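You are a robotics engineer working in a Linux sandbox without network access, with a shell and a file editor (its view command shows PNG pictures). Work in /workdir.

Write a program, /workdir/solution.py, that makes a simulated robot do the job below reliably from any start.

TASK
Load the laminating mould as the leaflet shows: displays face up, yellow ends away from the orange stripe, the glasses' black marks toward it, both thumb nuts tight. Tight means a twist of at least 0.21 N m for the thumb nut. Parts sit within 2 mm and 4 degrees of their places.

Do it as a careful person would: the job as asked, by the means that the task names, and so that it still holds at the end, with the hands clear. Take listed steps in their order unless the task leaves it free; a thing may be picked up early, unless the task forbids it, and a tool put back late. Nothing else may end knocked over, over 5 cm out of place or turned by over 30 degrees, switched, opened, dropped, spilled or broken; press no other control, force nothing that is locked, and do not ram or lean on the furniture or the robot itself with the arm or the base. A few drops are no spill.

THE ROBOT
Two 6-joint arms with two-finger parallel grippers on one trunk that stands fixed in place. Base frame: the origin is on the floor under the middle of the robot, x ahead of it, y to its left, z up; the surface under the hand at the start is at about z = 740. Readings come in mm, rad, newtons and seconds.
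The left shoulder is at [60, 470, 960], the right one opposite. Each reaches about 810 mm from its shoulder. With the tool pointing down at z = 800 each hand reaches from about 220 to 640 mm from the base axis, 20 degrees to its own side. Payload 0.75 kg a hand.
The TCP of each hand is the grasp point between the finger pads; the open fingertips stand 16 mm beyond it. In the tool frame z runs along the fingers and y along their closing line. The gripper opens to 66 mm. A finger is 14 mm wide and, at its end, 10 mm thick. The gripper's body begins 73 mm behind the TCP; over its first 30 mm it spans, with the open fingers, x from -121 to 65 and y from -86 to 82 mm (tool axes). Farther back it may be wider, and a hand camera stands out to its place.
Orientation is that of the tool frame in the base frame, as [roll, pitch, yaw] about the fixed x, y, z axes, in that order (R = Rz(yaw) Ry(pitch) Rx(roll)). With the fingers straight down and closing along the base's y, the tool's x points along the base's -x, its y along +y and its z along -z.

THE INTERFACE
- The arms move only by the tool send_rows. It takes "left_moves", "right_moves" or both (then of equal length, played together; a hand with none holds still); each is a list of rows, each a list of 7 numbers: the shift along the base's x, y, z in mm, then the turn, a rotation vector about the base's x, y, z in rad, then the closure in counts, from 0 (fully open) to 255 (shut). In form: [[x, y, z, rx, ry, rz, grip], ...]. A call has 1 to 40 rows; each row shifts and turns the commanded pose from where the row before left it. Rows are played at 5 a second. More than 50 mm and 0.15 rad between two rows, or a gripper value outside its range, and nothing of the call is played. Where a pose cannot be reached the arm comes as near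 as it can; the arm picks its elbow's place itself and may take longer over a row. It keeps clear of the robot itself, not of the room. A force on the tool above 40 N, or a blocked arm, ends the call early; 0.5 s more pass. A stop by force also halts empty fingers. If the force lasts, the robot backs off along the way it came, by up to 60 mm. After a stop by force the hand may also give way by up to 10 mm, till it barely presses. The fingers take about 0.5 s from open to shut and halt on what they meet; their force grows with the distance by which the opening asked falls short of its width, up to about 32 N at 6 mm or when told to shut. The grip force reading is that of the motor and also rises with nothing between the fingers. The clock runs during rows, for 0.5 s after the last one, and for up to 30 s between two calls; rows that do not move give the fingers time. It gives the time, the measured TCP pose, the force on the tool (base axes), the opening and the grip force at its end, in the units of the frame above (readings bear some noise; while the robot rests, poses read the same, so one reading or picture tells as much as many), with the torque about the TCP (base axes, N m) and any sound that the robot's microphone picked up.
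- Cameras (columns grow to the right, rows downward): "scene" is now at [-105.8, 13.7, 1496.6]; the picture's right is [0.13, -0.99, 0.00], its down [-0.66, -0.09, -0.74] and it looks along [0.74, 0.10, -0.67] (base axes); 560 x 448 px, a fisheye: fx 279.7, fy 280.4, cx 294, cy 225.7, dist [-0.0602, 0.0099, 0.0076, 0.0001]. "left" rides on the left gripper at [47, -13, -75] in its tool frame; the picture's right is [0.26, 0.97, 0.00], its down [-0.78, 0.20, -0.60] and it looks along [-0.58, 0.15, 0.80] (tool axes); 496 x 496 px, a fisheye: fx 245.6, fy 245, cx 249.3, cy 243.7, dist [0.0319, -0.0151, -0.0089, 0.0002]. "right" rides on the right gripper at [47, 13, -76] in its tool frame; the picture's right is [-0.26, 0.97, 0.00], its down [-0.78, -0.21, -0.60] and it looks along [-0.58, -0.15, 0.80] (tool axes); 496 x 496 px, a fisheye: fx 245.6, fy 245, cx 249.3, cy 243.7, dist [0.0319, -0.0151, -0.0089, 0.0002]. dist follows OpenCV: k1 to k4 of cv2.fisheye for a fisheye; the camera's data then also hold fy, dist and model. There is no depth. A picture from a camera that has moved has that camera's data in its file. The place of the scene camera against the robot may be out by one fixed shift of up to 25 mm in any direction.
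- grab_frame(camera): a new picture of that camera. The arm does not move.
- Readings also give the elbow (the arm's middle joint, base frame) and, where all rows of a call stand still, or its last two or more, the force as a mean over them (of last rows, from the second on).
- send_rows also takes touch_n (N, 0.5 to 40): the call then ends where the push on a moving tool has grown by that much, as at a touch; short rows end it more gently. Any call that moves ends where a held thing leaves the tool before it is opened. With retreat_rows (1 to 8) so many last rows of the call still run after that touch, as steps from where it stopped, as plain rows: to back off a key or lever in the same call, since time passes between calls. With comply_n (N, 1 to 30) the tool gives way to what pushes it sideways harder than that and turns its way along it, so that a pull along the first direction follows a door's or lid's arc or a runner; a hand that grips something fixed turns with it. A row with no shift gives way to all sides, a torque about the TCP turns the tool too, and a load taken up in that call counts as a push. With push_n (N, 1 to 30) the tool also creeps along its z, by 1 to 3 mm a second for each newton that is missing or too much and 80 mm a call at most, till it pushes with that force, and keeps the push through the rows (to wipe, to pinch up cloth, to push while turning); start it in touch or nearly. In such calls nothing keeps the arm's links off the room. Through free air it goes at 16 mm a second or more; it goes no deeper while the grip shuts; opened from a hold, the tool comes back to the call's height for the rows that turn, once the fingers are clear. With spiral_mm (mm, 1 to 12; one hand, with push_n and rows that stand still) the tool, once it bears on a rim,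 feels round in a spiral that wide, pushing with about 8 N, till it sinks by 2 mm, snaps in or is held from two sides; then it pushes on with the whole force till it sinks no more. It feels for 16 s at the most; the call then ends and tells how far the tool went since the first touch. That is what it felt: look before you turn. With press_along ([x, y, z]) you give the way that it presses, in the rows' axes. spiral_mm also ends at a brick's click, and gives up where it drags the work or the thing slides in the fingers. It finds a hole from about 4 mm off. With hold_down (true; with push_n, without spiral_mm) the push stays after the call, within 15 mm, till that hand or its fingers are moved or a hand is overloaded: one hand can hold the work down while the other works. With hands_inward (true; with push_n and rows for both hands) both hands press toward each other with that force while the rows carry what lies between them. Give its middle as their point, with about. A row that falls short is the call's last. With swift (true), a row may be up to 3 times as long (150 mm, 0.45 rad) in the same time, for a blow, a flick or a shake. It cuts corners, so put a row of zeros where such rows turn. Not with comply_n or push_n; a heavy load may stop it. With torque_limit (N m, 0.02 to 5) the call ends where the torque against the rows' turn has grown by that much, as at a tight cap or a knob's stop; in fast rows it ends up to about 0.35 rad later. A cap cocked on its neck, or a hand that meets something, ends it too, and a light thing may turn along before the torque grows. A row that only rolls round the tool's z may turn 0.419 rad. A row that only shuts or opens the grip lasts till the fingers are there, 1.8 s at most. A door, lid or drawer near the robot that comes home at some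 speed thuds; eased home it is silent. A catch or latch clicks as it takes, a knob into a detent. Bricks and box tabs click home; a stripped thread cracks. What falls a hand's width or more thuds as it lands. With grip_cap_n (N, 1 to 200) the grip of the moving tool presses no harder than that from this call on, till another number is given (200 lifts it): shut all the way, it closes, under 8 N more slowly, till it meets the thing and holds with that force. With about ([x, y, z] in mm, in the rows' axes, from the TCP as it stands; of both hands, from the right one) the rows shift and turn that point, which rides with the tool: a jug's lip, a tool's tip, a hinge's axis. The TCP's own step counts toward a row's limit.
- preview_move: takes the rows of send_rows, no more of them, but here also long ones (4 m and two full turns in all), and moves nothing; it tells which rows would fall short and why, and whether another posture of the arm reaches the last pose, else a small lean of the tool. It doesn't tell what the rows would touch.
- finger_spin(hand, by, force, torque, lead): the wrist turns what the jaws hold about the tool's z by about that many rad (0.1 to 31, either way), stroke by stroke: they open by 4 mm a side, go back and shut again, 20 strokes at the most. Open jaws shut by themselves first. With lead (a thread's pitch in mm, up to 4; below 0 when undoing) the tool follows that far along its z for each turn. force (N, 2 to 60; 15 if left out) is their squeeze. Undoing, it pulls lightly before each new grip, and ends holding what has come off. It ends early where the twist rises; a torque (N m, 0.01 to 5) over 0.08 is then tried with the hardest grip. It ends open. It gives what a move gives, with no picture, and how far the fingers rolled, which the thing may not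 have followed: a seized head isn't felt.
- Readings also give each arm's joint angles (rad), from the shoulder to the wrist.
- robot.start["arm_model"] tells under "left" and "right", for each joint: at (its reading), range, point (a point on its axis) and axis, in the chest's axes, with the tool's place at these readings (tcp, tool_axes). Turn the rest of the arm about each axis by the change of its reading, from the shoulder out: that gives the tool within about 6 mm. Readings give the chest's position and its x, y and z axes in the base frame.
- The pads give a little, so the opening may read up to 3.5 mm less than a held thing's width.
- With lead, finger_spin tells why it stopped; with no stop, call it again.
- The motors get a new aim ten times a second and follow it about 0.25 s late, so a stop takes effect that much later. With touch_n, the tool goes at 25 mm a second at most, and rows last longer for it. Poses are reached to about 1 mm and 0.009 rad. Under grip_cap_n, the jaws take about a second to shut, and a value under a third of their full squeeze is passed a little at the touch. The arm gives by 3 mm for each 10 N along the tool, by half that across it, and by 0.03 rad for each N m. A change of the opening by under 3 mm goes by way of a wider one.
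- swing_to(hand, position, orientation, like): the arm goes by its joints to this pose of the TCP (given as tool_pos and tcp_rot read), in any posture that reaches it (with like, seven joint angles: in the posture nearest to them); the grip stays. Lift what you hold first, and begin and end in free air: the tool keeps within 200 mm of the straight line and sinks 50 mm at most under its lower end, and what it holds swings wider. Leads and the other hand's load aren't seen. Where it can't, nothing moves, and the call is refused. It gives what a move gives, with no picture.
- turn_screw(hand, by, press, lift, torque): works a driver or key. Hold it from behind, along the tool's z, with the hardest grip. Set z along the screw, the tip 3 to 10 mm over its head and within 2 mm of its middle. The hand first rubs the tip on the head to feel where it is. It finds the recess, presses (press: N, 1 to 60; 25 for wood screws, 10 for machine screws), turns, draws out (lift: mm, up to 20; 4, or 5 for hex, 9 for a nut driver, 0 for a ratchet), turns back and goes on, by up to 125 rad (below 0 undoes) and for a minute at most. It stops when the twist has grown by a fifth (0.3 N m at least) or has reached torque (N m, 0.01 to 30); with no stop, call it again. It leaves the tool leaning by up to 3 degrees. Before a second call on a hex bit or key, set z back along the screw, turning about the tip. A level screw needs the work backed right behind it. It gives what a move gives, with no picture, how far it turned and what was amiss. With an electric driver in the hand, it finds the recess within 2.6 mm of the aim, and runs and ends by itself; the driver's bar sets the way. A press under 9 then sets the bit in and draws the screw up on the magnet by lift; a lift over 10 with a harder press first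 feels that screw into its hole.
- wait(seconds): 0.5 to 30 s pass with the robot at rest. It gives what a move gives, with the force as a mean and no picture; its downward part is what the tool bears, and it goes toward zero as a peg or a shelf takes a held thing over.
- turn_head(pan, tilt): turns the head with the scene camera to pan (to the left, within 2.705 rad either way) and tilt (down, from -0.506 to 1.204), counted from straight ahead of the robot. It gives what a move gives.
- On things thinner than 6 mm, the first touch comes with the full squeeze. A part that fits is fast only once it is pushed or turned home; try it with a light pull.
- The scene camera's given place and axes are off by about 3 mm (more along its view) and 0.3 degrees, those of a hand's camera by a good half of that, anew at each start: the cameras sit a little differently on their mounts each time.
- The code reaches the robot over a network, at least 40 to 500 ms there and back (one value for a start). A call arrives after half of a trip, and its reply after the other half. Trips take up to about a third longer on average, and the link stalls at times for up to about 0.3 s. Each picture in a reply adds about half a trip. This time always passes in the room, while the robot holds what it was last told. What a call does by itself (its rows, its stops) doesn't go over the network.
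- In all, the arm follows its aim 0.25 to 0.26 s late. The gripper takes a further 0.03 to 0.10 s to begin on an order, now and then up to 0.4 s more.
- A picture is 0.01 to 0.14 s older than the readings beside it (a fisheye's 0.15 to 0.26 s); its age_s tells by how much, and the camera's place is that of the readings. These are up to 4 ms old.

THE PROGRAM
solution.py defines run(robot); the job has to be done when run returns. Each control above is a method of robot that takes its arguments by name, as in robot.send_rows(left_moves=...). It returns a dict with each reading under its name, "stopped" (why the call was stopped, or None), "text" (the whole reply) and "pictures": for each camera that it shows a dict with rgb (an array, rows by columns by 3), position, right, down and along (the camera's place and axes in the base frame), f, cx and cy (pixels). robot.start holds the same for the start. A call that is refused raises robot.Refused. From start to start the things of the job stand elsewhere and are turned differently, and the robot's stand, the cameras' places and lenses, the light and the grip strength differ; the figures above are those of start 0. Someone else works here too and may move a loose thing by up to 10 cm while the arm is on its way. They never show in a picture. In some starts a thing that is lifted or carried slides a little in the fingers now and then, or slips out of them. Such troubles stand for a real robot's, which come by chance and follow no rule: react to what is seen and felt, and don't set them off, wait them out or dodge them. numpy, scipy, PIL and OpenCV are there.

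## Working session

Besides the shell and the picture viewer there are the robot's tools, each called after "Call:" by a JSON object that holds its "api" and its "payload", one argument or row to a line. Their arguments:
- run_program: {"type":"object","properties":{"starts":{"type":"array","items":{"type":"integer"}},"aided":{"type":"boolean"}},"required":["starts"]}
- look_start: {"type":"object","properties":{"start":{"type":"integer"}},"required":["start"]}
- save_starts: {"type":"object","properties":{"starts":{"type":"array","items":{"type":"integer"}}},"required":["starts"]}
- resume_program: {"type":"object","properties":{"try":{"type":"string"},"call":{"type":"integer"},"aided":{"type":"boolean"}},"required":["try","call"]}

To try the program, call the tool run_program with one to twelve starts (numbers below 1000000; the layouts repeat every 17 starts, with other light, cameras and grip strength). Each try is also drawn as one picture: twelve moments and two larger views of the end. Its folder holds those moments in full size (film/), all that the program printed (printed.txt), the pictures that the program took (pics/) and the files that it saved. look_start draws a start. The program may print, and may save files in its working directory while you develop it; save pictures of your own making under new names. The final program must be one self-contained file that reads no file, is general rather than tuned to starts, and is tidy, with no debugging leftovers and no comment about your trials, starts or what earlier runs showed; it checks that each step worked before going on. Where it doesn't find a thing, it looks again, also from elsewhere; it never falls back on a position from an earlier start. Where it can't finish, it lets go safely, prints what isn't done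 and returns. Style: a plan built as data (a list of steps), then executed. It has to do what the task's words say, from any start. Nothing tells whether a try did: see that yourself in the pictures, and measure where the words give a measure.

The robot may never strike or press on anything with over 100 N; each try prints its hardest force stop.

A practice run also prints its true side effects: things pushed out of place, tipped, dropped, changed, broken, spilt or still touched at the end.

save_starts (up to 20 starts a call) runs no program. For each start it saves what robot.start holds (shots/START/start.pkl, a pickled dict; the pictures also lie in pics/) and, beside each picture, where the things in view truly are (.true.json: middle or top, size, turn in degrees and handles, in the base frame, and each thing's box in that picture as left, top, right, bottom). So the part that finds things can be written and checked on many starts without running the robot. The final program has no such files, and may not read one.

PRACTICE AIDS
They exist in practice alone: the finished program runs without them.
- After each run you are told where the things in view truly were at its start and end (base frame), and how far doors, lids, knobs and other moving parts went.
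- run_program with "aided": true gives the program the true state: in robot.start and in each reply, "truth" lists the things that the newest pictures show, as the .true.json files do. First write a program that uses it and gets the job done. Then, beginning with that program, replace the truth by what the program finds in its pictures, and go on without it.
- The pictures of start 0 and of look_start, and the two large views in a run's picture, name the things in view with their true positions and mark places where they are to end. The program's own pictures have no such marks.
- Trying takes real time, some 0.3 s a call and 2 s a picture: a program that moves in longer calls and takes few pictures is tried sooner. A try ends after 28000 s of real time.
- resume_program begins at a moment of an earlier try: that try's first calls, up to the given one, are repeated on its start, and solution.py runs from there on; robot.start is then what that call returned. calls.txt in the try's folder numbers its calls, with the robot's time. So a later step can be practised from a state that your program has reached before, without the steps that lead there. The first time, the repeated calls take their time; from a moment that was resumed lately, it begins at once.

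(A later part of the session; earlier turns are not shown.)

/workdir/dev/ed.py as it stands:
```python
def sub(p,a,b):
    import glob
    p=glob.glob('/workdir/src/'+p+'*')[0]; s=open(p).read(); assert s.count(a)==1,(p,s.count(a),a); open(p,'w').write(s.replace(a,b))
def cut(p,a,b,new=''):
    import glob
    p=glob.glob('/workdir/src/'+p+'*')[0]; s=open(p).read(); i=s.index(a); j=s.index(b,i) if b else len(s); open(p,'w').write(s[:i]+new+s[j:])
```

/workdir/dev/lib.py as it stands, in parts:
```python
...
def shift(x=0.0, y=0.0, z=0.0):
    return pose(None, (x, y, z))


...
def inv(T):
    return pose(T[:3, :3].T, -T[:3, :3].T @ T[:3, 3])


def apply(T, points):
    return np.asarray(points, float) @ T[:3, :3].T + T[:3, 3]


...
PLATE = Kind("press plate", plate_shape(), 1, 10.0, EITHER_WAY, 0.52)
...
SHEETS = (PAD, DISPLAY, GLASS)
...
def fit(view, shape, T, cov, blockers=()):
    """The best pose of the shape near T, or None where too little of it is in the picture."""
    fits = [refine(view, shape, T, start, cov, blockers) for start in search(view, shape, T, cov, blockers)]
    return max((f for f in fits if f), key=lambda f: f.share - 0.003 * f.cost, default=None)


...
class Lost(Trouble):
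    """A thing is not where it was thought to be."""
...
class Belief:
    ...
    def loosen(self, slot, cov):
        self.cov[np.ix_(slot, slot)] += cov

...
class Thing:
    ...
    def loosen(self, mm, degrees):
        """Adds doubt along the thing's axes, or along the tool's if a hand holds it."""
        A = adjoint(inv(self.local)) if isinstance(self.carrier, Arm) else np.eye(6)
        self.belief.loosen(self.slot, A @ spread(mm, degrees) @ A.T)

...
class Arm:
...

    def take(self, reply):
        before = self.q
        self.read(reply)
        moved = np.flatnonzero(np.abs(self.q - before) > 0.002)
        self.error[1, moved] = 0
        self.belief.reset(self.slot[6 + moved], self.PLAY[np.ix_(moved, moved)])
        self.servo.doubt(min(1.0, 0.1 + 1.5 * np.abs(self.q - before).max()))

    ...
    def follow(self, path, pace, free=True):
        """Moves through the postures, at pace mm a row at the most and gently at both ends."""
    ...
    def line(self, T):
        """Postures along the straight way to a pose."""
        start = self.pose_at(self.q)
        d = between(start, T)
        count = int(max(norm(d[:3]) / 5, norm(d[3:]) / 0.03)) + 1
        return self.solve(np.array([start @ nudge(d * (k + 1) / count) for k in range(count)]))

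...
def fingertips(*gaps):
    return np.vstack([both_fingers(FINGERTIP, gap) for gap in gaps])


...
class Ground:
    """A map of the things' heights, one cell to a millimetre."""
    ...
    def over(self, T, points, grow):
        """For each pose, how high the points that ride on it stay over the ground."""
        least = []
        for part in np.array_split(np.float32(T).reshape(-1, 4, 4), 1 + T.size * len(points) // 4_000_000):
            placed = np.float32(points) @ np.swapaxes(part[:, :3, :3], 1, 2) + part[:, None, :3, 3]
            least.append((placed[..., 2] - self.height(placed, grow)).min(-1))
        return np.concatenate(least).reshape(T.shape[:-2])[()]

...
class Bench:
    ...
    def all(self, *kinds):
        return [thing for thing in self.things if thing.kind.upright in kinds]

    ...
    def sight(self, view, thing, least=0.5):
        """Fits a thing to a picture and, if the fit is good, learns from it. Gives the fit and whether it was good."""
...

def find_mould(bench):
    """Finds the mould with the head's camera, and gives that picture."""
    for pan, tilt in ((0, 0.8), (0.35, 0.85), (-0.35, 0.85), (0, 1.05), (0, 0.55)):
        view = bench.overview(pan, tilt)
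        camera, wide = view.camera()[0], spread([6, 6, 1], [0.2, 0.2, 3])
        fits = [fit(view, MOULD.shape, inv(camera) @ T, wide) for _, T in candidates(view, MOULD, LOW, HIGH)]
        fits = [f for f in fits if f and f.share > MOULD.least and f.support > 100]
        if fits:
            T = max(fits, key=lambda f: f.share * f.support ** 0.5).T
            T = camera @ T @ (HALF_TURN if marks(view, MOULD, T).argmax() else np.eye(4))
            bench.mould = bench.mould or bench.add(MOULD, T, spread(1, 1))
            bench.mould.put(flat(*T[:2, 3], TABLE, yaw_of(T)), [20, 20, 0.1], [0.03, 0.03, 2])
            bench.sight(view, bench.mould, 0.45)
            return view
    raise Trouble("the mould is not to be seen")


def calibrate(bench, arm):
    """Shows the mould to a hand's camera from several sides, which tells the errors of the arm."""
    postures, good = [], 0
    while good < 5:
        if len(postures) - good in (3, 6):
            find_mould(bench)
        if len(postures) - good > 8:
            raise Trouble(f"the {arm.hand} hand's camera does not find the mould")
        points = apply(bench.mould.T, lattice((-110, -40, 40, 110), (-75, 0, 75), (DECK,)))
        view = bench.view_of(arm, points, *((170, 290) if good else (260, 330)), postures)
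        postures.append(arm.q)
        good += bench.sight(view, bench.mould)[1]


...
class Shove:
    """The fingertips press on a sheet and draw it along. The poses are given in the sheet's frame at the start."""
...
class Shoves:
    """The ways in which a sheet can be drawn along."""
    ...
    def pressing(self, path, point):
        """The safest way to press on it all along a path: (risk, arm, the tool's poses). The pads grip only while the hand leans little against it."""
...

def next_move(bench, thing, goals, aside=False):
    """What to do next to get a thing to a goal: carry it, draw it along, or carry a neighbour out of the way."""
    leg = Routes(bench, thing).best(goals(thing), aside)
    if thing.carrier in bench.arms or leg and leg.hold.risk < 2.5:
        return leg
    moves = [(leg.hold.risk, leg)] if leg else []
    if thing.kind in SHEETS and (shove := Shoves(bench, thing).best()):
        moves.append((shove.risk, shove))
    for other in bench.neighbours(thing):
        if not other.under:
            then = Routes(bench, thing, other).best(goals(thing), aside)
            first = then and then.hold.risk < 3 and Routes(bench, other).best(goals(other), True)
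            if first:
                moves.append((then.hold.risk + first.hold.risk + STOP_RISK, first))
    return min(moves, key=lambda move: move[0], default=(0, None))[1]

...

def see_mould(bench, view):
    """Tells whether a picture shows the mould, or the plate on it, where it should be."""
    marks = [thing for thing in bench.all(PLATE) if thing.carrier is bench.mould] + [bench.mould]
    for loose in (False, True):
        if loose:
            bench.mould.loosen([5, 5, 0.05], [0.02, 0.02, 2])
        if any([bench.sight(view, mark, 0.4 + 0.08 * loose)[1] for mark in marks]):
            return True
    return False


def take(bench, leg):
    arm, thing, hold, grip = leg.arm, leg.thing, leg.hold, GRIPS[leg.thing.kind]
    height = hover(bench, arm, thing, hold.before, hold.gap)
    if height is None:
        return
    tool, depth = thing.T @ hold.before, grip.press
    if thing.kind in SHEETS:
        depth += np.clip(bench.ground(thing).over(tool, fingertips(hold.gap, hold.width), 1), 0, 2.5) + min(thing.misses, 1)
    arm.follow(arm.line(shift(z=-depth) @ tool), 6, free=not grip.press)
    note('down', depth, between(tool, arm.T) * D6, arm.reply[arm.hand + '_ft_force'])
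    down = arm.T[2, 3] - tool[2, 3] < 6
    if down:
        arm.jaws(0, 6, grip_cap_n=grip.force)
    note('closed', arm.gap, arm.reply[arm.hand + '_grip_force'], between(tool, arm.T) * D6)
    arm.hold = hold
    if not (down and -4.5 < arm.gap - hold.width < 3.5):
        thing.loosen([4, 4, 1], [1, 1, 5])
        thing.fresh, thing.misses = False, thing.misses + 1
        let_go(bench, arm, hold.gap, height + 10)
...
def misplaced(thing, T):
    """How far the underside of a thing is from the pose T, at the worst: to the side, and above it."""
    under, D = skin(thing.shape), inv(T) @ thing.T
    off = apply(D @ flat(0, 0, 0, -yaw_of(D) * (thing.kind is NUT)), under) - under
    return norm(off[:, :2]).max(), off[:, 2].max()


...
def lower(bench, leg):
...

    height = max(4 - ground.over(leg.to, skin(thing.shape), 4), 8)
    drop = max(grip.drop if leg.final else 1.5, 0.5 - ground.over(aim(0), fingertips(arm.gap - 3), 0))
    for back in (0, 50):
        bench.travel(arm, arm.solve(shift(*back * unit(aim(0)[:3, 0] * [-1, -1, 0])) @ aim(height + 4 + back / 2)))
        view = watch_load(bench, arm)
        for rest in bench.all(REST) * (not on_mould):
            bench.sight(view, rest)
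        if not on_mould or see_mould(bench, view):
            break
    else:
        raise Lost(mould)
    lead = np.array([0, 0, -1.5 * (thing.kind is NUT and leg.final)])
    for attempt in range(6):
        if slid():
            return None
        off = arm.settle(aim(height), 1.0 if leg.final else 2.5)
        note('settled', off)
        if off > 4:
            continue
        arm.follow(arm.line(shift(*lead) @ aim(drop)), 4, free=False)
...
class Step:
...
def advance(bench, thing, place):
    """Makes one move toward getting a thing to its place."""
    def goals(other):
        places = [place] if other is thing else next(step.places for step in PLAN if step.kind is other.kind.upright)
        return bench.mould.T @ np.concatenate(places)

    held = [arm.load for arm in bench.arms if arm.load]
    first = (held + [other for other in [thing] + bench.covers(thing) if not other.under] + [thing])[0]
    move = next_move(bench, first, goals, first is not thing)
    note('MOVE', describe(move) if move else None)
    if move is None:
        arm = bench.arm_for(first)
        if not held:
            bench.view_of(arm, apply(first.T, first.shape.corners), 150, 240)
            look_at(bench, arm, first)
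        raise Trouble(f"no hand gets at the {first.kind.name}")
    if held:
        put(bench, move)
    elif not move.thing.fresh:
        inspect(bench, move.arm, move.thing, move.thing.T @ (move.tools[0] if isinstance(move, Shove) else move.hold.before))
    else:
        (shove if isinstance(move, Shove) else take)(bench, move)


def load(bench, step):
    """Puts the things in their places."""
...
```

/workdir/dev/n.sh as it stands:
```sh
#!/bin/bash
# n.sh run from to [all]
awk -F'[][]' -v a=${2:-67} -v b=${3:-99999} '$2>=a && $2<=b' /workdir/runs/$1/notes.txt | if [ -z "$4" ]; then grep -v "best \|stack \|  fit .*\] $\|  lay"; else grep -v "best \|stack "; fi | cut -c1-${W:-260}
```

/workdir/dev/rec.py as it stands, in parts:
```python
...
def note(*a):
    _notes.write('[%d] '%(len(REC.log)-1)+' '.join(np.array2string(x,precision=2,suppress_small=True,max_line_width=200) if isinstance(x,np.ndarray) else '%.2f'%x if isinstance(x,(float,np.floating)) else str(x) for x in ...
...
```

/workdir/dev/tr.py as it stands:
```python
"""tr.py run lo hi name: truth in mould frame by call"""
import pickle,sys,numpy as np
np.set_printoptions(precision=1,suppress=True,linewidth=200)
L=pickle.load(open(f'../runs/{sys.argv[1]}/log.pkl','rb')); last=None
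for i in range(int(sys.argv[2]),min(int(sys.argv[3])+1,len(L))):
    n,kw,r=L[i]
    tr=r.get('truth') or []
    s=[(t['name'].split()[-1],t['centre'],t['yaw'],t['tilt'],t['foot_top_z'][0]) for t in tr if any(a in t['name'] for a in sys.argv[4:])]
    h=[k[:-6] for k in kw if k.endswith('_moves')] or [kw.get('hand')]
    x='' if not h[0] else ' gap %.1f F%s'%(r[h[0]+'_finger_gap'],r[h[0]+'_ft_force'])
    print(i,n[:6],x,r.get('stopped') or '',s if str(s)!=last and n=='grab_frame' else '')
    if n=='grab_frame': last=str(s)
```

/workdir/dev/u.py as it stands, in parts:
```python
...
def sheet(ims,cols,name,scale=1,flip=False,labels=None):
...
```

```bash
cd /workdir/dev && export OMP_NUM_THREADS=1 OPENBLAS_NUM_THREADS=1 && cat > p.py <<'EOF'
from ed import *
sub('35','''    return max((f for f in fits if f), key=lambda f: f.share - 0.003 * f.cost, default=None)''',
'''    longest = max((f.length for f in fits if f), default=0)
    return max((f for f in fits if f), key=lambda f: 2 * f.support / (f.length + longest) - 0.003 * f.cost, default=None)''')
cut('80','def see_mould','def take(','''def see_mould(bench, view):
    """Tells whether a picture shows the mould, or the plate on it, where it should be; None if too little of it is in view."""
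    marks = [thing for thing in bench.all(PLATE) if thing.carrier is bench.mould] + [bench.mould]
    fits = [bench.sight(view, mark, 0.4) for mark in marks]
    if any(good for _, good in fits):
        return True
    if sum(found.length for found, _ in fits if found) < 250:
        return None
    bench.mould.loosen([3, 3, 0.05], [0.02, 0.02, 1.5])
    return any([bench.sight(view, mark, 0.48)[1] for mark in marks])


''')
sub('80','''        if not on_mould or see_mould(bench, view):
            break
    else:
        raise Lost(mould)
''','''        seen = not on_mould or see_mould(bench, view)
        if seen:
            break
    if seen is False:
        raise Lost(mould)
''')
sub('65','def calibrate(bench, arm):','def calibrate(bench, arm, views=5):')
sub('65','while good < 5:','while good < views:')
sub('85','''        find_mould(bench)
        return
''','''        find_mould(bench)
        calibrate(bench, min(bench.arms, key=lambda arm: arm.load is not None), 3)
        return
''')
sub('80','''+ min(thing.misses, 1)
''','''+ min(thing.misses, 1)
        seated = [sheet for sheet in bench.all(*SHEETS) if sheet.carrier is bench.mould]
        depth = min(depth, Ground(seated, 0).over(tool, fingertips(hold.width - 6), 0) + 0.5)
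''')
sub('74','''def next_move(''','''def easing(bench, sheet, place):
    """The shove that gets a sheet off the bevel of a guide, where one end has stuck, and down into its place; or None."""
    off = inv(place) @ sheet.T
    end = np.sign(off[2, 1])
    way = np.array([np.clip(-2 * apply(off, (0, 63 * end, 0))[0], -4, 4), -5 * end, 0])
    risk, arm, tools = Shoves(bench, sheet).pressing(np.array([sheet.T, sheet.T @ shift(*way)]), np.array([0, 40 * end, 0]))
    return Shove(risk, sheet, arm, inv(sheet.T) @ tools, inv(off)) if risk < np.inf else None


def next_move(''')
sub('85','''    move = next_move(bench, first, goals, first is not thing)
''','''    move = None
    if first.kind in SHEETS and first.seat_failed and first.shoves < 2:
        T = min(bench.mould.T @ place, key=lambda T: max(misplaced(first, T)))
        move = np.less(misplaced(first, T), (4, 14)).all() and easing(bench, first, T)
    move = move or next_move(bench, first, goals, first is not thing)
''')
EOF
python p.py && grep -n "seat_failed" ../src/* | cut -c1-200
```

```text
../src/45_belief.py:82:        self.seat_failed = False    # whether it was seen not to sit right, where it lies now
../src/80_handling.py:76:    thing.fresh = thing.seat_failed = False
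../src/80_handling.py:271:        thing.seat_failed = True
../src/85_job.py:45:    if first.kind in SHEETS and first.seat_failed and first.shoves < 2:
../src/85_job.py:69:        if thing.kind is step.kind and not (thing.carrier or thing.seat_failed) and min(max(misplaced(thing, bench.mould.T @ T)) for T in place) < 6:
```

```bash
cd /workdir/dev && export OMP_NUM_THREADS=1 OPENBLAS_NUM_THREADS=1 && cat > p.py <<'EOF'
from ed import *
cut('74','def easing(','def next_move(','''def easing(bench, sheet, goals):
    """The shove that gets a sheet down into its place if one end has stuck on the bevel of a guide; or None."""
    place = min(goals, key=lambda T: misplaced(sheet, T))
    if sheet.kind not in SHEETS or sheet.carrier or sheet.shoves > 1 or np.greater(misplaced(sheet, place), (4, 14)).any():
        return None
    off = inv(place) @ sheet.T
    end = np.sign(off[2, 1])
    path = np.array([sheet.T, sheet.T @ shift(np.clip(-2 * apply(off, (0, 63 * end, 0))[0], -4, 4), -6 * end)])
    risk, arm, tools = Shoves(bench, sheet).pressing(path, np.array([0, 40 * end, 0]))
    return Shove(risk, sheet, arm, inv(sheet.T) @ tools, inv(off)) if risk < np.inf else None


''')
cut('85','    move = None\n','    note(\'MOVE\'','''    move = easing(bench, first, goals(first)) or next_move(bench, first, goals, first is not thing)
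''')
EOF
python p.py; W=150 ./n.sh 023_start43 362 385 all | head -24;  W=150 ./n.sh 023_start41 383 398 all | head -24; python tr.py 023_start41 383 398 nut | cut -c1-160 | head -16
```

```text
[364]   fit glass share 0.74 sup 835 cost 1.19 [ 0.85  0.51  1.85  0.19 -0.08 -0.19] 
[364]   fit mould share 0.73 sup 502 cost 2.93 [ 0.2   0.41  0.94 -0.    0.17 -0.05] 
[364] seat glass [ 0.76  0.    1.3   0.14 -0.12 -0.15] [0.92 1.5 ]
[364] MOVE pla(323,319,-0.2)L 0.0/0.2 p0,0,17 =(323,27,31)
[367]   fit press plate share 0.94 sup 984 cost 5.06 [-0.06  0.48 -0.78  0.32  0.13  0.15] 
[367] MOVE pla(323,319,-0.2)L* 0.0/0.2 p0,0,17 =(323,27,31)
[370]   fit press plate share 0.91 sup 1084 cost 5.96 [-0.34  0.61 -0.55  0.34  0.01 -0.03] 
[373] settled 4.03
[374] TROUBLE the hand does not get to the press plate
[374] MOVE pla(323,318,-0.3)L* 0.7/0.9 p0,0,17 =(323,27,31)
[376]   fit press plate share 0.94 sup 1109 cost 4.75 [ 0.52  0.22 -0.91  0.34 -0.02  0.01] 
[379] settled 2.30
[380] down 0 [ 0.32 -1.01  0.14 -0.12  0.06  0.09] [-0.5, -0.7, -1.8]
[381] closed 19.80 33.20 [ 0.26 -0.93  0.14 -0.08  0.1  -0.01]
[383]   fit press plate share 0.91 sup 949 cost 0.23 [ 0.04 -0.07 -0.54  0.07  0.14  0.15] 
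[383] in hand 19.80 [ 0.02 -0.05 -0.5   0.07  0.12  0.12] 0.00
[383] MOVE pla(324,316,33.9)LH 0.0/0.2 p0,0,17 =(323,27,31)
[383] settled 0.26
[384] down 0 [-0.27 -0.65 -1.6   0.05 -0.12  0.22] [1.9, 0.4, -0.3]
[385] closed 29.40 13.20 [ 0.46 -0.34 -1.59 -0.04  0.09  0.22]
[387]   fit thumb nut share 0.83 sup 250 cost 3.96 [ 0.67  0.26 -4.2  -0.29 -0.2   0.15] 
[387] in hand 29.40 [ 0.38  0.16 -3.65 -0.26 -0.19  0.12] 0.00
[387] MOVE nut(588,-235,20.6)RH 0.0/2.2 l-0.15 p5,3,10 >(350,-13,41)
[389]   fit thumb nut share 0.11 sup 31 cost 2.05 [-0.55 -0.66 -0.11 -0.14  0.25 -0.01] BAD
[389]   fit thumb nut share 0.26 sup 64 cost 11.67 [  0.68  -1.74  -9.64 -17.02  20.2    1.35] BAD
[389] TROUBLE the thumb nut is not seen in the hand
[389] MOVE nut(348,-13,54.3)RH 0.0/2.0 l-0.15 p5,3,10 >(336,-24,41)
[392]   fit thumb nut share 0.26 sup 68 cost 1.57 [ 4.52  1.4  -1.07 -2.68 -1.56 -0.55] BAD
[392]   fit thumb nut share 0.25 sup 64 cost 6.50 [  1.77   0.04 -14.46 -15.57  21.76  -0.24] BAD
[392] TROUBLE the thumb nut is not seen in the hand
[392] MOVE nut(336,-26,49.6)RH 0.0/2.1 l-0.15 p5,3,10 >(338,-28,41)
[394]   fit thumb nut share 0.32 sup 51 cost 6.29 [  3.88   0.93 -16.8  -12.85  19.01   0.98] BAD
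[394]   fit thumb nut share 0.30 sup 48 cost 5.61 [  6.36   0.85 -20.01 -13.61  17.69   0.52] BAD
[394] TROUBLE the thumb nut is not seen in the hand
[394] MOVE nut(340,-28,53.2)RH 0.0/2.2 l-0.15 p5,3,10 >(370,64,41)
[396] TROUBLE the thumb nut is not where it should be
383 send_r  gap 46.1 F[-1.0, 0.2, -0.6]  
384 send_r  gap 46.1 F[1.9, 0.4, -0.3]  
385 send_r  gap 29.4 F[-2.8, -0.5, 0.8]  
386 send_r  gap 29.4 F[0.6, 0.4, -1.4]  
387 grab_f   [('nut', [589.0, -237.0, 770.0], -46.0, 0, 762.0), ('nut', [389.0, -97.0, 797.0], -83.0, 0, 789.0)]
388 send_r  gap 27.5 F[-1.1, -1.0, -1.0]  
389 grab_f   [('nut', [352.0, -13.0, 805.0], 101.0, 64, 784.0), ('nut', [389.0, -97.0, 797.0], -83.0, 0, 789.0)]
390 send_r  gap 27.5 F[5.7, 8.0, -0.7]  
391 send_r  gap 27.4 F[-0.4, -0.8, -0.8]  
392 grab_f   [('nut', [339.0, -23.0, 799.0], -178.0, 60, 778.0), ('nut', [389.0, -97.0, 797.0], -83.0, 0, 789.0)]
393 send_r  gap 27.4 F[2.1, 3.3, -0.9]  
394 grab_f   [('nut', [342.0, -25.0, 802.0], 179.0, 61, 781.0), ('nut', [389.0, -97.0, 797.0], -83.0, 0, 789.0)]
395 send_r  gap 27.4 F[4.5, 9.0, -1.5]  
396 grab_f   [('nut', [371.0, 60.0, 797.0], -10.0, 61, 776.0), ('nut', [389.0, -97.0, 797.0], -83.0, 0, 789.0)]
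397 send_r  gap 66.1 F[5.7, 9.6, -1.2]  
398 send_r  gap 66.1 F[-1.4, -4.4, -0.6]  
```

```bash
cd /workdir/dev && export OMP_NUM_THREADS=1 OPENBLAS_NUM_THREADS=1 && cat > e10.py <<'EOF'
_lower=lower
def lower(bench,leg):
    place=_lower(bench,leg)
    if place is not None and leg.final and leg.thing.kind in SHEETS and not getattr(leg.thing,'spoilt',0):
        leg.thing.spoilt=1; arm=leg.arm; note('X spoil')
        arm.follow(arm.line(shift(*(leg.to[:3,1]*bench.random.choice([-2.3,2.3])+[0,0,2.0]))@arm.T),4,free=False)
    return place
EOF
python build.py e10.py rec.py && cat build.py && python - <<'EOF'
import pickle,glob,json,numpy as np
for i in range(17):
    t={}
    for f in glob.glob(f'../shots/{i}/**/*.true.json',recursive=True):
        d=json.load(open(f)); d=d if isinstance(d,list) else d.get('things',d)
        for x in d: 
            if 'nut' in x['name']: c=x.get('centre') or x.get('middle'); t[tuple(np.round(c[:2]))]=1
    print(i,[(int(a),int(b),int(min(np.hypot(a-60,b-470),np.hypot(a-60,b+470)))) for a,b in t],end=' | ')
EOF
```

```text
import glob,sys
parts=[open(f).read() for f in sorted(glob.glob('/workdir/src/[0-8]*.py'))]
open('/workdir/dev/lib.py','w').write(''.join(parts))
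if len(sys.argv)>1:
    open('/workdir/solution.py','w').write(''.join(parts)+''.join(open(f).read() for f in sys.argv[1:]))
0 [(424, -377, 375), (559, -283, 532)] | 1 [(627, -163, 644), (431, -72, 544)] | 2 [(481, -153, 527), (621, -151, 645)] | 3 [(489, -213, 500), (435, -46, 566)] | 4 [(629, -264, 605), (608, -153, 633)] | 5 [(316, -285, 315), (620, -320, 579)] | 6 [(541, -365, 492), (524, -238, 518)] | 7 [(590, -235, 579), (528, -223, 529)] | 8 [(517, -276, 496), (379, -282, 370)] | 9 [(627, -115, 668), (398, -309, 374)] | 10 [(614, -208, 612), (446, -250, 444)] | 11 [(683, -178, 688), (329, -162, 408)] | 12 [(672, -256, 648), (493, -206, 507)] | 13 [(616, 161, 636), (483, -130, 542)] | 14 [(717, -263, 688), (367, -287, 357)] | 15 [(421, -159, 476), (652, -144, 675)] | 16 [(651, -225, 639), (440, -209, 461)] | 
```

Call:
{"api": "run_program", "payload": {
  "starts": [51,52,53,54,55,56,57,58],
  "aided": true
}}

```text
start 51: the program ran to its end; ended at 1489 s after 609 calls; force stops 0; side effects: none; picture: runs/025_start51/film.png
truly, at the start (base frame, mm): laminating mould middle [376.0, -47.0, 766.0], turned -79.0 degrees; end guide middle [288.0, -279.0, 751.0], turned -94.0 degrees; end guide middle [416.0, -260.0, 751.0], turned -114.0 degrees; end guide middle [576.0, -377.0, 751.0], turned -120.0 degrees; end guide middle [499.0, -323.0, 751.0], turned -90.0 degrees; silicone pad middle [604.0, 303.0, 751.0], turned -115.0 degrees; silicone pad middle [612.0, 212.0, 752.0], turned -115.0 degrees; bare display middle [563.0, 95.0, 752.0], turned -92.0 degrees; bare display middle [581.0, -25.0, 752.0], turned -74.0 degrees; cover glass middle [651.0, -118.0, 747.0], turned 155.0 degrees; cover glass middle [600.0, -134.0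, 753.0], turned 36.0 degrees; press plate middle [400.0, 230.0, 759.0], turned 80.0 degrees; thumb nut middle [424.0, -377.0, 748.0], turned 51.0 degrees; thumb nut middle [559.0, -283.0, 748.0], turned -41.0 degrees; zoom camera middle [505.0, -465.0, 744.0], turned -90.0 degrees; main board middle [435.0, -505.0, 743.0], turned -90.0 degrees
truly, at the end (base frame, mm): laminating mould middle [376.0, -48.0, 766.0], turned -79.0 degrees; end guide middle [322.0, -107.0, 765.0], turned 101.0 degrees; end guide middle [304.0, -13.0, 765.0], turned 101.0 degrees; end guide middle [429.0, 11.0, 765.0], turned -79.0 degrees; end guide middle [447.0, -83.0, 765.0], turned -79.0 degrees; press plate middle [376.0, -47.0, 790.0], turned -79.0 degrees; thumb nut middle [395.0, -150.0, 789.0], turned -157.0 degrees; thumb nut middle [356.0, 54.0, 789.0], turned 29.0 degrees; battery cell middle [345.0, -570.0, 743.0], turned -90.0 degrees; battery cell middle [345.0, -505.0, 743.0], turned -84.0 degrees; main board middle [435.0, -505.0, 743.0], turned -90.0 degrees; copper shield lid middle [585.0, -642.0, 753.0], turned -90.0 degrees; parts rest middle [585.0, -700.0, 745.0], turned -90.0 degrees

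start 52: the program ran to its end; ended at 1534 s after 604 calls; force stops 0; side effects: none; picture: runs/025_start52/film.png
truly, at the start (base frame, mm): laminating mould middle [376.0, 135.0, 766.0], turned -90.0 degrees; end guide middle [367.0, -129.0, 751.0], turned 163.0 degrees; end guide middle [309.0, -55.0, 751.0], turned -164.0 degrees; end guide middle [606.0, -86.0, 751.0], turned -44.0 degrees; end guide middle [524.0, -125.0, 751.0], turned -67.0 degrees; silicone pad middle [537.0, 432.0, 753.0], turned 161.0 degrees; silicone pad middle [587.0, 86.0, 752.0], turned 63.0 degrees; bare display middle [661.0, 383.0, 741.0], turned -176.0 degrees; bare display middle [533.0, 211.0, 754.0], turned -27.0 degrees; cover glass middle [634.0, 354.0, 749.0], turned -68.0 degrees; cover glass middle [551.0, 183.0, 752.0], turned 81.0 degrees; press plate middle [381.0, 405.0, 759.0], turned -82.0 degrees; thumb nut middle [627.0, -163.0, 748.0], turned 90.0 degrees; thumb nut middle [431.0, -72.0, 748.0], turned -176.0 degrees; sheet rest middle [563.0, 250.0, 745.0], turned -90.0 degrees; battery cell middle [345.0, -305.0, 743.0], turned -84.0 degrees
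truly, at the end (base frame, mm): laminating mould middle [374.0, 136.0, 766.0], turned -89.0 degrees; end guide middle [311.0, 87.0, 765.0], turned 91.0 degrees; end guide middle [309.0, 183.0, 765.0], turned 91.0 degrees; end guide middle [437.0, 185.0, 765.0], turned -89.0 degrees; end guide middle [438.0, 89.0, 765.0], turned -89.0 degrees; press plate middle [374.0, 136.0, 790.0], turned 91.0 degrees; thumb nut middle [372.0, 240.0, 789.0], turned 167.0 degrees; thumb nut middle [375.0, 32.0, 790.0], turned 165.0 degrees; battery cell middle [345.0, -370.0, 743.0], turned -90.0 degrees; earpiece middle [425.0, -370.0, 743.0], turned -96.0 degrees; battery cell middle [345.0, -305.0, 743.0], turned -84.0 degrees; front camera middle [505.0, -370.0, 743.0], turned -90.0 degrees; parts rest middle [585.0, -500.0, 745.0], turned -90.0 degrees; main board middle [435.0, -305.0, 743.0], turned -90.0 degrees

start 53: the program ran to its end; ended at 378 s after 172 calls; force stops 0; side effects: none; picture: runs/025_start53/film.png
truly, at the start (base frame, mm): laminating mould middle [364.0, 21.0, 766.0], turned -93.0 degrees; end guide middle [422.0, -205.0, 751.0], turned -1.0 degrees; end guide middle [317.0, -197.0, 751.0], turned 159.0 degrees; end guide middle [563.0, -282.0, 751.0], turned 143.0 degrees; end guide middle [392.0, -288.0, 751.0], turned -147.0 degrees; silicone pad middle [526.0, 388.0, 753.0], turned 87.0 degrees; silicone pad middle [648.0, 302.0, 749.0], turned 153.0 degrees; bare display middle [525.0, 31.0, 752.0], turned 165.0 degrees; bare display middle [615.0, 4.0, 752.0], turned -36.0 degrees; cover glass middle [545.0, 285.0, 752.0], turned -77.0 degrees; cover glass middle [590.0, -83.0, 752.0], turned 88.0 degrees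; press plate middle [328.0, 329.0, 759.0], turned -92.0 degrees; thumb nut middle [481.0, -153.0, 748.0], turned 51.0 degrees; thumb nut middle [621.0, -151.0, 748.0], turned 45.0 degrees; sheet rest middle [563.0, 150.0, 745.0], turned -90.0 degrees
truly, at the end (base frame, mm): laminating mould middle [364.0, 21.0, 766.0], turned -93.0 degrees; end guide middle [424.0, -30.0, 765.0], turned -93.0 degrees; end guide middle [298.0, -23.0, 765.0], turned 87.0 degrees; end guide middle [303.0, 72.0, 765.0], turned 87.0 degrees; end guide middle [300.0, -274.0, 751.0], turned -139.0 degrees; silicone pad middle [526.0, 388.0, 753.0], turned 87.0 degrees; silicone pad middle [648.0, 302.0, 749.0], turned 153.0 degrees; bare display middle [525.0, 31.0, 752.0], turned 165.0 degrees; bare display middle [615.0, 4.0, 752.0], turned -36.0 degrees; cover glass middle [545.0, 285.0, 752.0], turned -77.0 degrees; cover glass middle [590.0, -83.0, 752.0], turned 88.0 degrees; press plate middle [328.0, 329.0, 759.0], turned -92.0 degrees; thumb nut middle [481.0, -153.0, 748.0], turned 51.0 degrees; thumb nut middle [621.0, -151.0, 748.0], turned 45.0 degrees; battery cell middle [345.0, -470.0, 743.0], turned -90.0 degrees; earpiece middle [425.0, -470.0, 743.0], turned -96.0 degrees
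Stopped: no hand gets at the end guide. Not done: set the end guides on their pins, arms inward; lay a pad in each bay; lay the displays on the pads, yellow ends away from the stripe; lay the glasses on the displays, black marks toward the stripe; set the press plate over the studs; set a thumb nut on each stud; tighten both thumb nuts

start 54: the program ran to its end; ended at 1903 s after 854 calls; force stops 0; side effects: none; picture: runs/025_start54/film.png
truly, at the start (base frame, mm): laminating mould middle [357.0, 159.0, 766.0], turned -85.0 degrees; end guide middle [335.0, -58.0, 751.0], turned 91.0 degrees; end guide middle [353.0, -213.0, 751.0], turned 153.0 degrees; end guide middle [503.0, -117.0, 751.0], turned 151.0 degrees; end guide middle [658.0, -86.0, 751.0], turned -125.0 degrees; silicone pad middle [555.0, 492.0, 750.0], turned 63.0 degrees; silicone pad middle [633.0, 364.0, 750.0], turned -112.0 degrees; bare display middle [557.0, 87.0, 754.0], turned -77.0 degrees; bare display middle [623.0, 244.0, 750.0], turned 121.0 degrees; cover glass middle [618.0, 196.0, 752.0], turned 171.0 degrees; cover glass middle [563.0, 108.0, 752.0], turned -26.0 degrees; press plate middle [375.0, 438.0, 759.0], turned -75.0 degrees; thumb nut middle [489.0, -213.0, 748.0], turned -97.0 degrees; thumb nut middle [435.0, -46.0, 748.0], turned -46.0 degrees; sheet rest middle [557.0, 234.0, 745.0], turned -90.0 degrees; battery cell middle [345.0, -305.0, 743.0], turned -84.0 degrees
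truly, at the end (base frame, mm): laminating mould middle [355.0, 159.0, 766.0], turned -85.0 degrees; end guide middle [423.0, 117.0, 765.0], turned -85.0 degrees; end guide middle [296.0, 105.0, 765.0], turned 95.0 degrees; end guide middle [413.0, 213.0, 765.0], turned -85.0 degrees; end guide middle [287.0, 201.0, 765.0], turned 95.0 degrees; press plate middle [354.0, 160.0, 790.0], turned 95.0 degrees; thumb nut middle [345.0, 263.0, 789.0], turned 17.0 degrees; thumb nut middle [364.0, 56.0, 789.0], turned 111.0 degrees; battery cell middle [345.0, -370.0, 743.0], turned -90.0 degrees; earpiece middle [425.0, -370.0, 743.0], turned -96.0 degrees; battery cell middle [345.0, -305.0, 743.0], turned -84.0 degrees; front camera middle [505.0, -370.0, 743.0], turned -90.0 degrees; parts rest middle [585.0, -500.0, 745.0], turned -90.0 degrees; main board middle [435.0, -305.0, 743.0], turned -90.0 degrees

start 55: the program ran to its end; ended at 1853 s after 720 calls; force stops 0; side effects: none; picture: runs/025_start55/film.png
truly, at the start (base frame, mm): laminating mould middle [364.0, 34.0, 766.0], turned -86.0 degrees; end guide middle [326.0, -245.0, 751.0], turned 162.0 degrees; end guide middle [442.0, -170.0, 751.0], turned 74.0 degrees; end guide middle [405.0, -305.0, 751.0], turned 179.0 degrees; end guide middle [520.0, -191.0, 751.0], turned 100.0 degrees; silicone pad middle [513.0, 130.0, 753.0], turned 6.0 degrees; silicone pad middle [640.0, 289.0, 749.0], turned 23.0 degrees; bare display middle [566.0, 238.0, 752.0], turned 64.0 degrees; bare display middle [593.0, 58.0, 752.0], turned 143.0 degrees; cover glass middle [617.0, 267.0, 756.0], turned 43.0 degrees; cover glass middle [585.0, -21.0, 753.0], turned 65.0 degrees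; press plate middle [341.0, 335.0, 759.0], turned -94.0 degrees; thumb nut middle [629.0, -264.0, 748.0], turned 134.0 degrees; thumb nut middle [608.0, -153.0, 748.0], turned -178.0 degrees; sheet rest middle [555.0, 173.0, 745.0], turned -93.0 degrees; battery cell middle [345.0, -405.0, 743.0], turned -84.0 degrees
truly, at the end (base frame, mm): laminating mould middle [364.0, 34.0, 766.0], turned -86.0 degrees; end guide middle [425.0, 86.0, 765.0], turned -86.0 degrees; end guide middle [298.0, 78.0, 765.0], turned 93.0 degrees; end guide middle [304.0, -18.0, 765.0], turned 94.0 degrees; end guide middle [431.0, -10.0, 765.0], turned -86.0 degrees; press plate middle [365.0, 35.0, 790.0], turned -86.0 degrees; thumb nut middle [371.0, -70.0, 789.0], turned 29.0 degrees; thumb nut middle [358.0, 138.0, 789.0], turned 19.0 degrees; battery cell middle [345.0, -470.0, 743.0], turned -90.0 degrees; earpiece middle [425.0, -470.0, 743.0], turned -96.0 degrees; battery cell middle [345.0, -405.0, 743.0], turned -84.0 degrees; main board middle [435.0, -405.0, 743.0], turned -90.0 degrees; front camera middle [505.0, -470.0, 743.0], turned -90.0 degrees; wide camera middle [505.0, -415.0, 744.0], turned -90.0 degrees; parts rest middle [585.0, -600.0, 745.0], turned -90.0 degrees; zoom camera middle [505.0, -365.0, 744.0], turned -90.0 degrees

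start 56: the program ran to its end; ended at 1885 s after 743 calls; force stops 0; side effects: none; picture: runs/025_start56/film.png
truly, at the start (base frame, mm): laminating mould middle [374.0, -105.0, 766.0], turned -99.0 degrees; end guide middle [332.0, -345.0, 751.0], turned -169.0 degrees; end guide middle [322.0, -416.0, 751.0], turned -3.0 degrees; end guide middle [464.0, -419.0, 751.0], turned 93.0 degrees; end guide middle [492.0, -323.0, 751.0], turned 149.0 degrees; silicone pad middle [595.0, 247.0, 752.0], turned -83.0 degrees; silicone pad middle [605.0, 161.0, 752.0], turned -95.0 degrees; bare display middle [605.0, -216.0, 752.0], turned 79.0 degrees; bare display middle [562.0, -97.0, 754.0], turned -179.0 degrees; cover glass middle [625.0, -156.0, 755.0], turned 35.0 degrees; cover glass middle [627.0, -115.0, 752.0], turned 55.0 degrees; press plate middle [423.0, 167.0, 759.0], turned -94.0 degrees; thumb nut middle [316.0, -285.0, 748.0], turned 136.0 degrees; thumb nut middle [619.0, -320.0, 748.0], turned -135.0 degrees; zoom camera middle [505.0, -465.0, 744.0], turned -90.0 degrees; main board middle [435.0, -505.0, 743.0], turned -90.0 degrees
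truly, at the end (base frame, mm): laminating mould middle [373.0, -105.0, 766.0], turned -100.0 degrees; end guide middle [303.0, -142.0, 765.0], turned 81.0 degrees; end guide middle [318.0, -48.0, 765.0], turned 81.0 degrees; end guide middle [428.0, -163.0, 765.0], turned -100.0 degrees; bare display middle [365.0, -152.0, 769.0], turned -99.0 degrees; cover glass middle [365.0, -153.0, 770.0], turned -100.0 degrees; press plate middle [373.0, -106.0, 790.0], turned -100.0 degrees; thumb nut middle [356.0, -208.0, 789.0], turned 104.0 degrees; thumb nut middle [391.0, -3.0, 789.0], turned -152.0 degrees; battery cell middle [345.0, -570.0, 743.0], turned -90.0 degrees; battery cell middle [345.0, -505.0, 743.0], turned -84.0 degrees; earpiece middle [425.0, -570.0, 743.0], turned -96.0 degrees; main board middle [435.0, -505.0, 743.0], turned -90.0 degrees; copper shield lid middle [585.0, -642.0, 753.0], turned -90.0 degrees; parts rest middle [585.0, -700.0, 745.0], turned -90.0 degrees

start 57: the program ran to its end; ended at 1685 s after 683 calls; force stops 0; side effects: none; picture: runs/025_start57/film.png
truly, at the start (base frame, mm): laminating mould middle [361.0, -8.0, 766.0], turned -90.0 degrees; end guide middle [298.0, -224.0, 751.0], turned -55.0 degrees; end guide middle [396.0, -185.0, 751.0], turned 171.0 degrees; end guide middle [415.0, -302.0, 751.0], turned -118.0 degrees; end guide middle [307.0, -341.0, 751.0], turned -43.0 degrees; silicone pad middle [621.0, 365.0, 750.0], turned 119.0 degrees; silicone pad middle [591.0, 70.0, 753.0], turned 60.0 degrees; bare display middle [663.0, 138.0, 741.0], turned -164.0 degrees; bare display middle [574.0, -8.0, 752.0], turned -139.0 degrees; cover glass middle [555.0, 157.0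, 752.0], turned -86.0 degrees; cover glass middle [652.0, -72.0, 743.0], turned 9.0 degrees; press plate middle [409.0, 281.0, 759.0], turned -88.0 degrees; thumb nut middle [541.0, -365.0, 748.0], turned -166.0 degrees; thumb nut middle [524.0, -238.0, 748.0], turned 104.0 degrees; sheet rest middle [563.0, 100.0, 745.0], turned -90.0 degrees; battery cell middle [345.0, -455.0, 743.0], turned -84.0 degrees
truly, at the end (base frame, mm): laminating mould middle [361.0, -8.0, 766.0], turned -89.0 degrees; end guide middle [298.0, -56.0, 765.0], turned 91.0 degrees; end guide middle [424.0, 41.0, 765.0], turned -89.0 degrees; end guide middle [425.0, -55.0, 765.0], turned -89.0 degrees; end guide middle [297.0, 39.0, 765.0], turned 90.0 degrees; press plate middle [360.0, -7.0, 790.0], turned -89.0 degrees; thumb nut middle [362.0, -112.0, 789.0], turned -43.0 degrees; thumb nut middle [360.0, 96.0, 789.0], turned -92.0 degrees; battery cell middle [345.0, -520.0, 743.0], turned -90.0 degrees; battery cell middle [345.0, -455.0, 743.0], turned -84.0 degrees; earpiece middle [425.0, -520.0, 743.0], turned -96.0 degrees; main board middle [435.0, -455.0, 743.0], turned -90.0 degrees; zoom camera middle [505.0, -415.0, 744.0], turned -90.0 degrees; parts rest middle [585.0, -650.0, 745.0], turned -90.0 degrees

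start 58: the program ran to its end; ended at 1704 s after 622 calls; force stops 0; side effects: none; picture: runs/025_start58/film.png
truly, at the start (base frame, mm): laminating mould middle [390.0, 7.0, 766.0], turned -91.0 degrees; end guide middle [293.0, -204.0, 751.0], turned -85.0 degrees; end guide middle [702.0, -166.0, 751.0], turned -172.0 degrees; end guide middle [474.0, -275.0, 751.0], turned 1.0 degrees; end guide middle [368.0, -305.0, 751.0], turned 111.0 degrees; silicone pad middle [568.0, 398.0, 749.0], turned 124.0 degrees; silicone pad middle [592.0, 298.0, 753.0], turned -169.0 degrees; bare display middle [667.0, 109.0, 741.0], turned 179.0 degrees; bare display middle [564.0, 9.0, 754.0], turned -21.0 degrees; cover glass middle [547.0, 283.0, 754.0], turned -134.0 degrees; cover glass middle [544.0, -39.0, 752.0], turned 0.0 degrees; press plate middle [342.0, 270.0, 759.0], turned -84.0 degrees; thumb nut middle [590.0, -235.0, 748.0], turned -46.0 degrees; thumb nut middle [528.0, -223.0, 748.0], turned -90.0 degrees; sheet rest middle [552.0, 127.0, 745.0], turned -90.0 degrees; battery cell middle [345.0, -405.0, 743.0], turned -84.0 degrees
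truly, at the end (base frame, mm): laminating mould middle [389.0, 6.0, 766.0], turned -91.0 degrees; end guide middle [325.0, -41.0, 765.0], turned 89.0 degrees; end guide middle [453.0, 53.0, 765.0], turned -91.0 degrees; end guide middle [452.0, -43.0, 765.0], turned -91.0 degrees; end guide middle [326.0, 54.0, 765.0], turned 89.0 degrees; press plate middle [390.0, 7.0, 790.0], turned 89.0 degrees; thumb nut middle [390.0, 110.0, 789.0], turned 23.0 degrees; thumb nut middle [388.0, -98.0, 789.0], turned 89.0 degrees; battery cell middle [345.0, -470.0, 743.0], turned -90.0 degrees; earpiece middle [425.0, -470.0, 743.0], turned -96.0 degrees; battery cell middle [345.0, -405.0, 743.0], turned -84.0 degrees; main board middle [435.0, -405.0, 743.0], turned -90.0 degrees; wide camera middle [505.0, -415.0, 744.0], turned -90.0 degrees; parts rest middle [585.0, -600.0, 745.0], turned -90.0 degrees; zoom camera middle [505.0, -365.0, 744.0], turned -90.0 degrees
```

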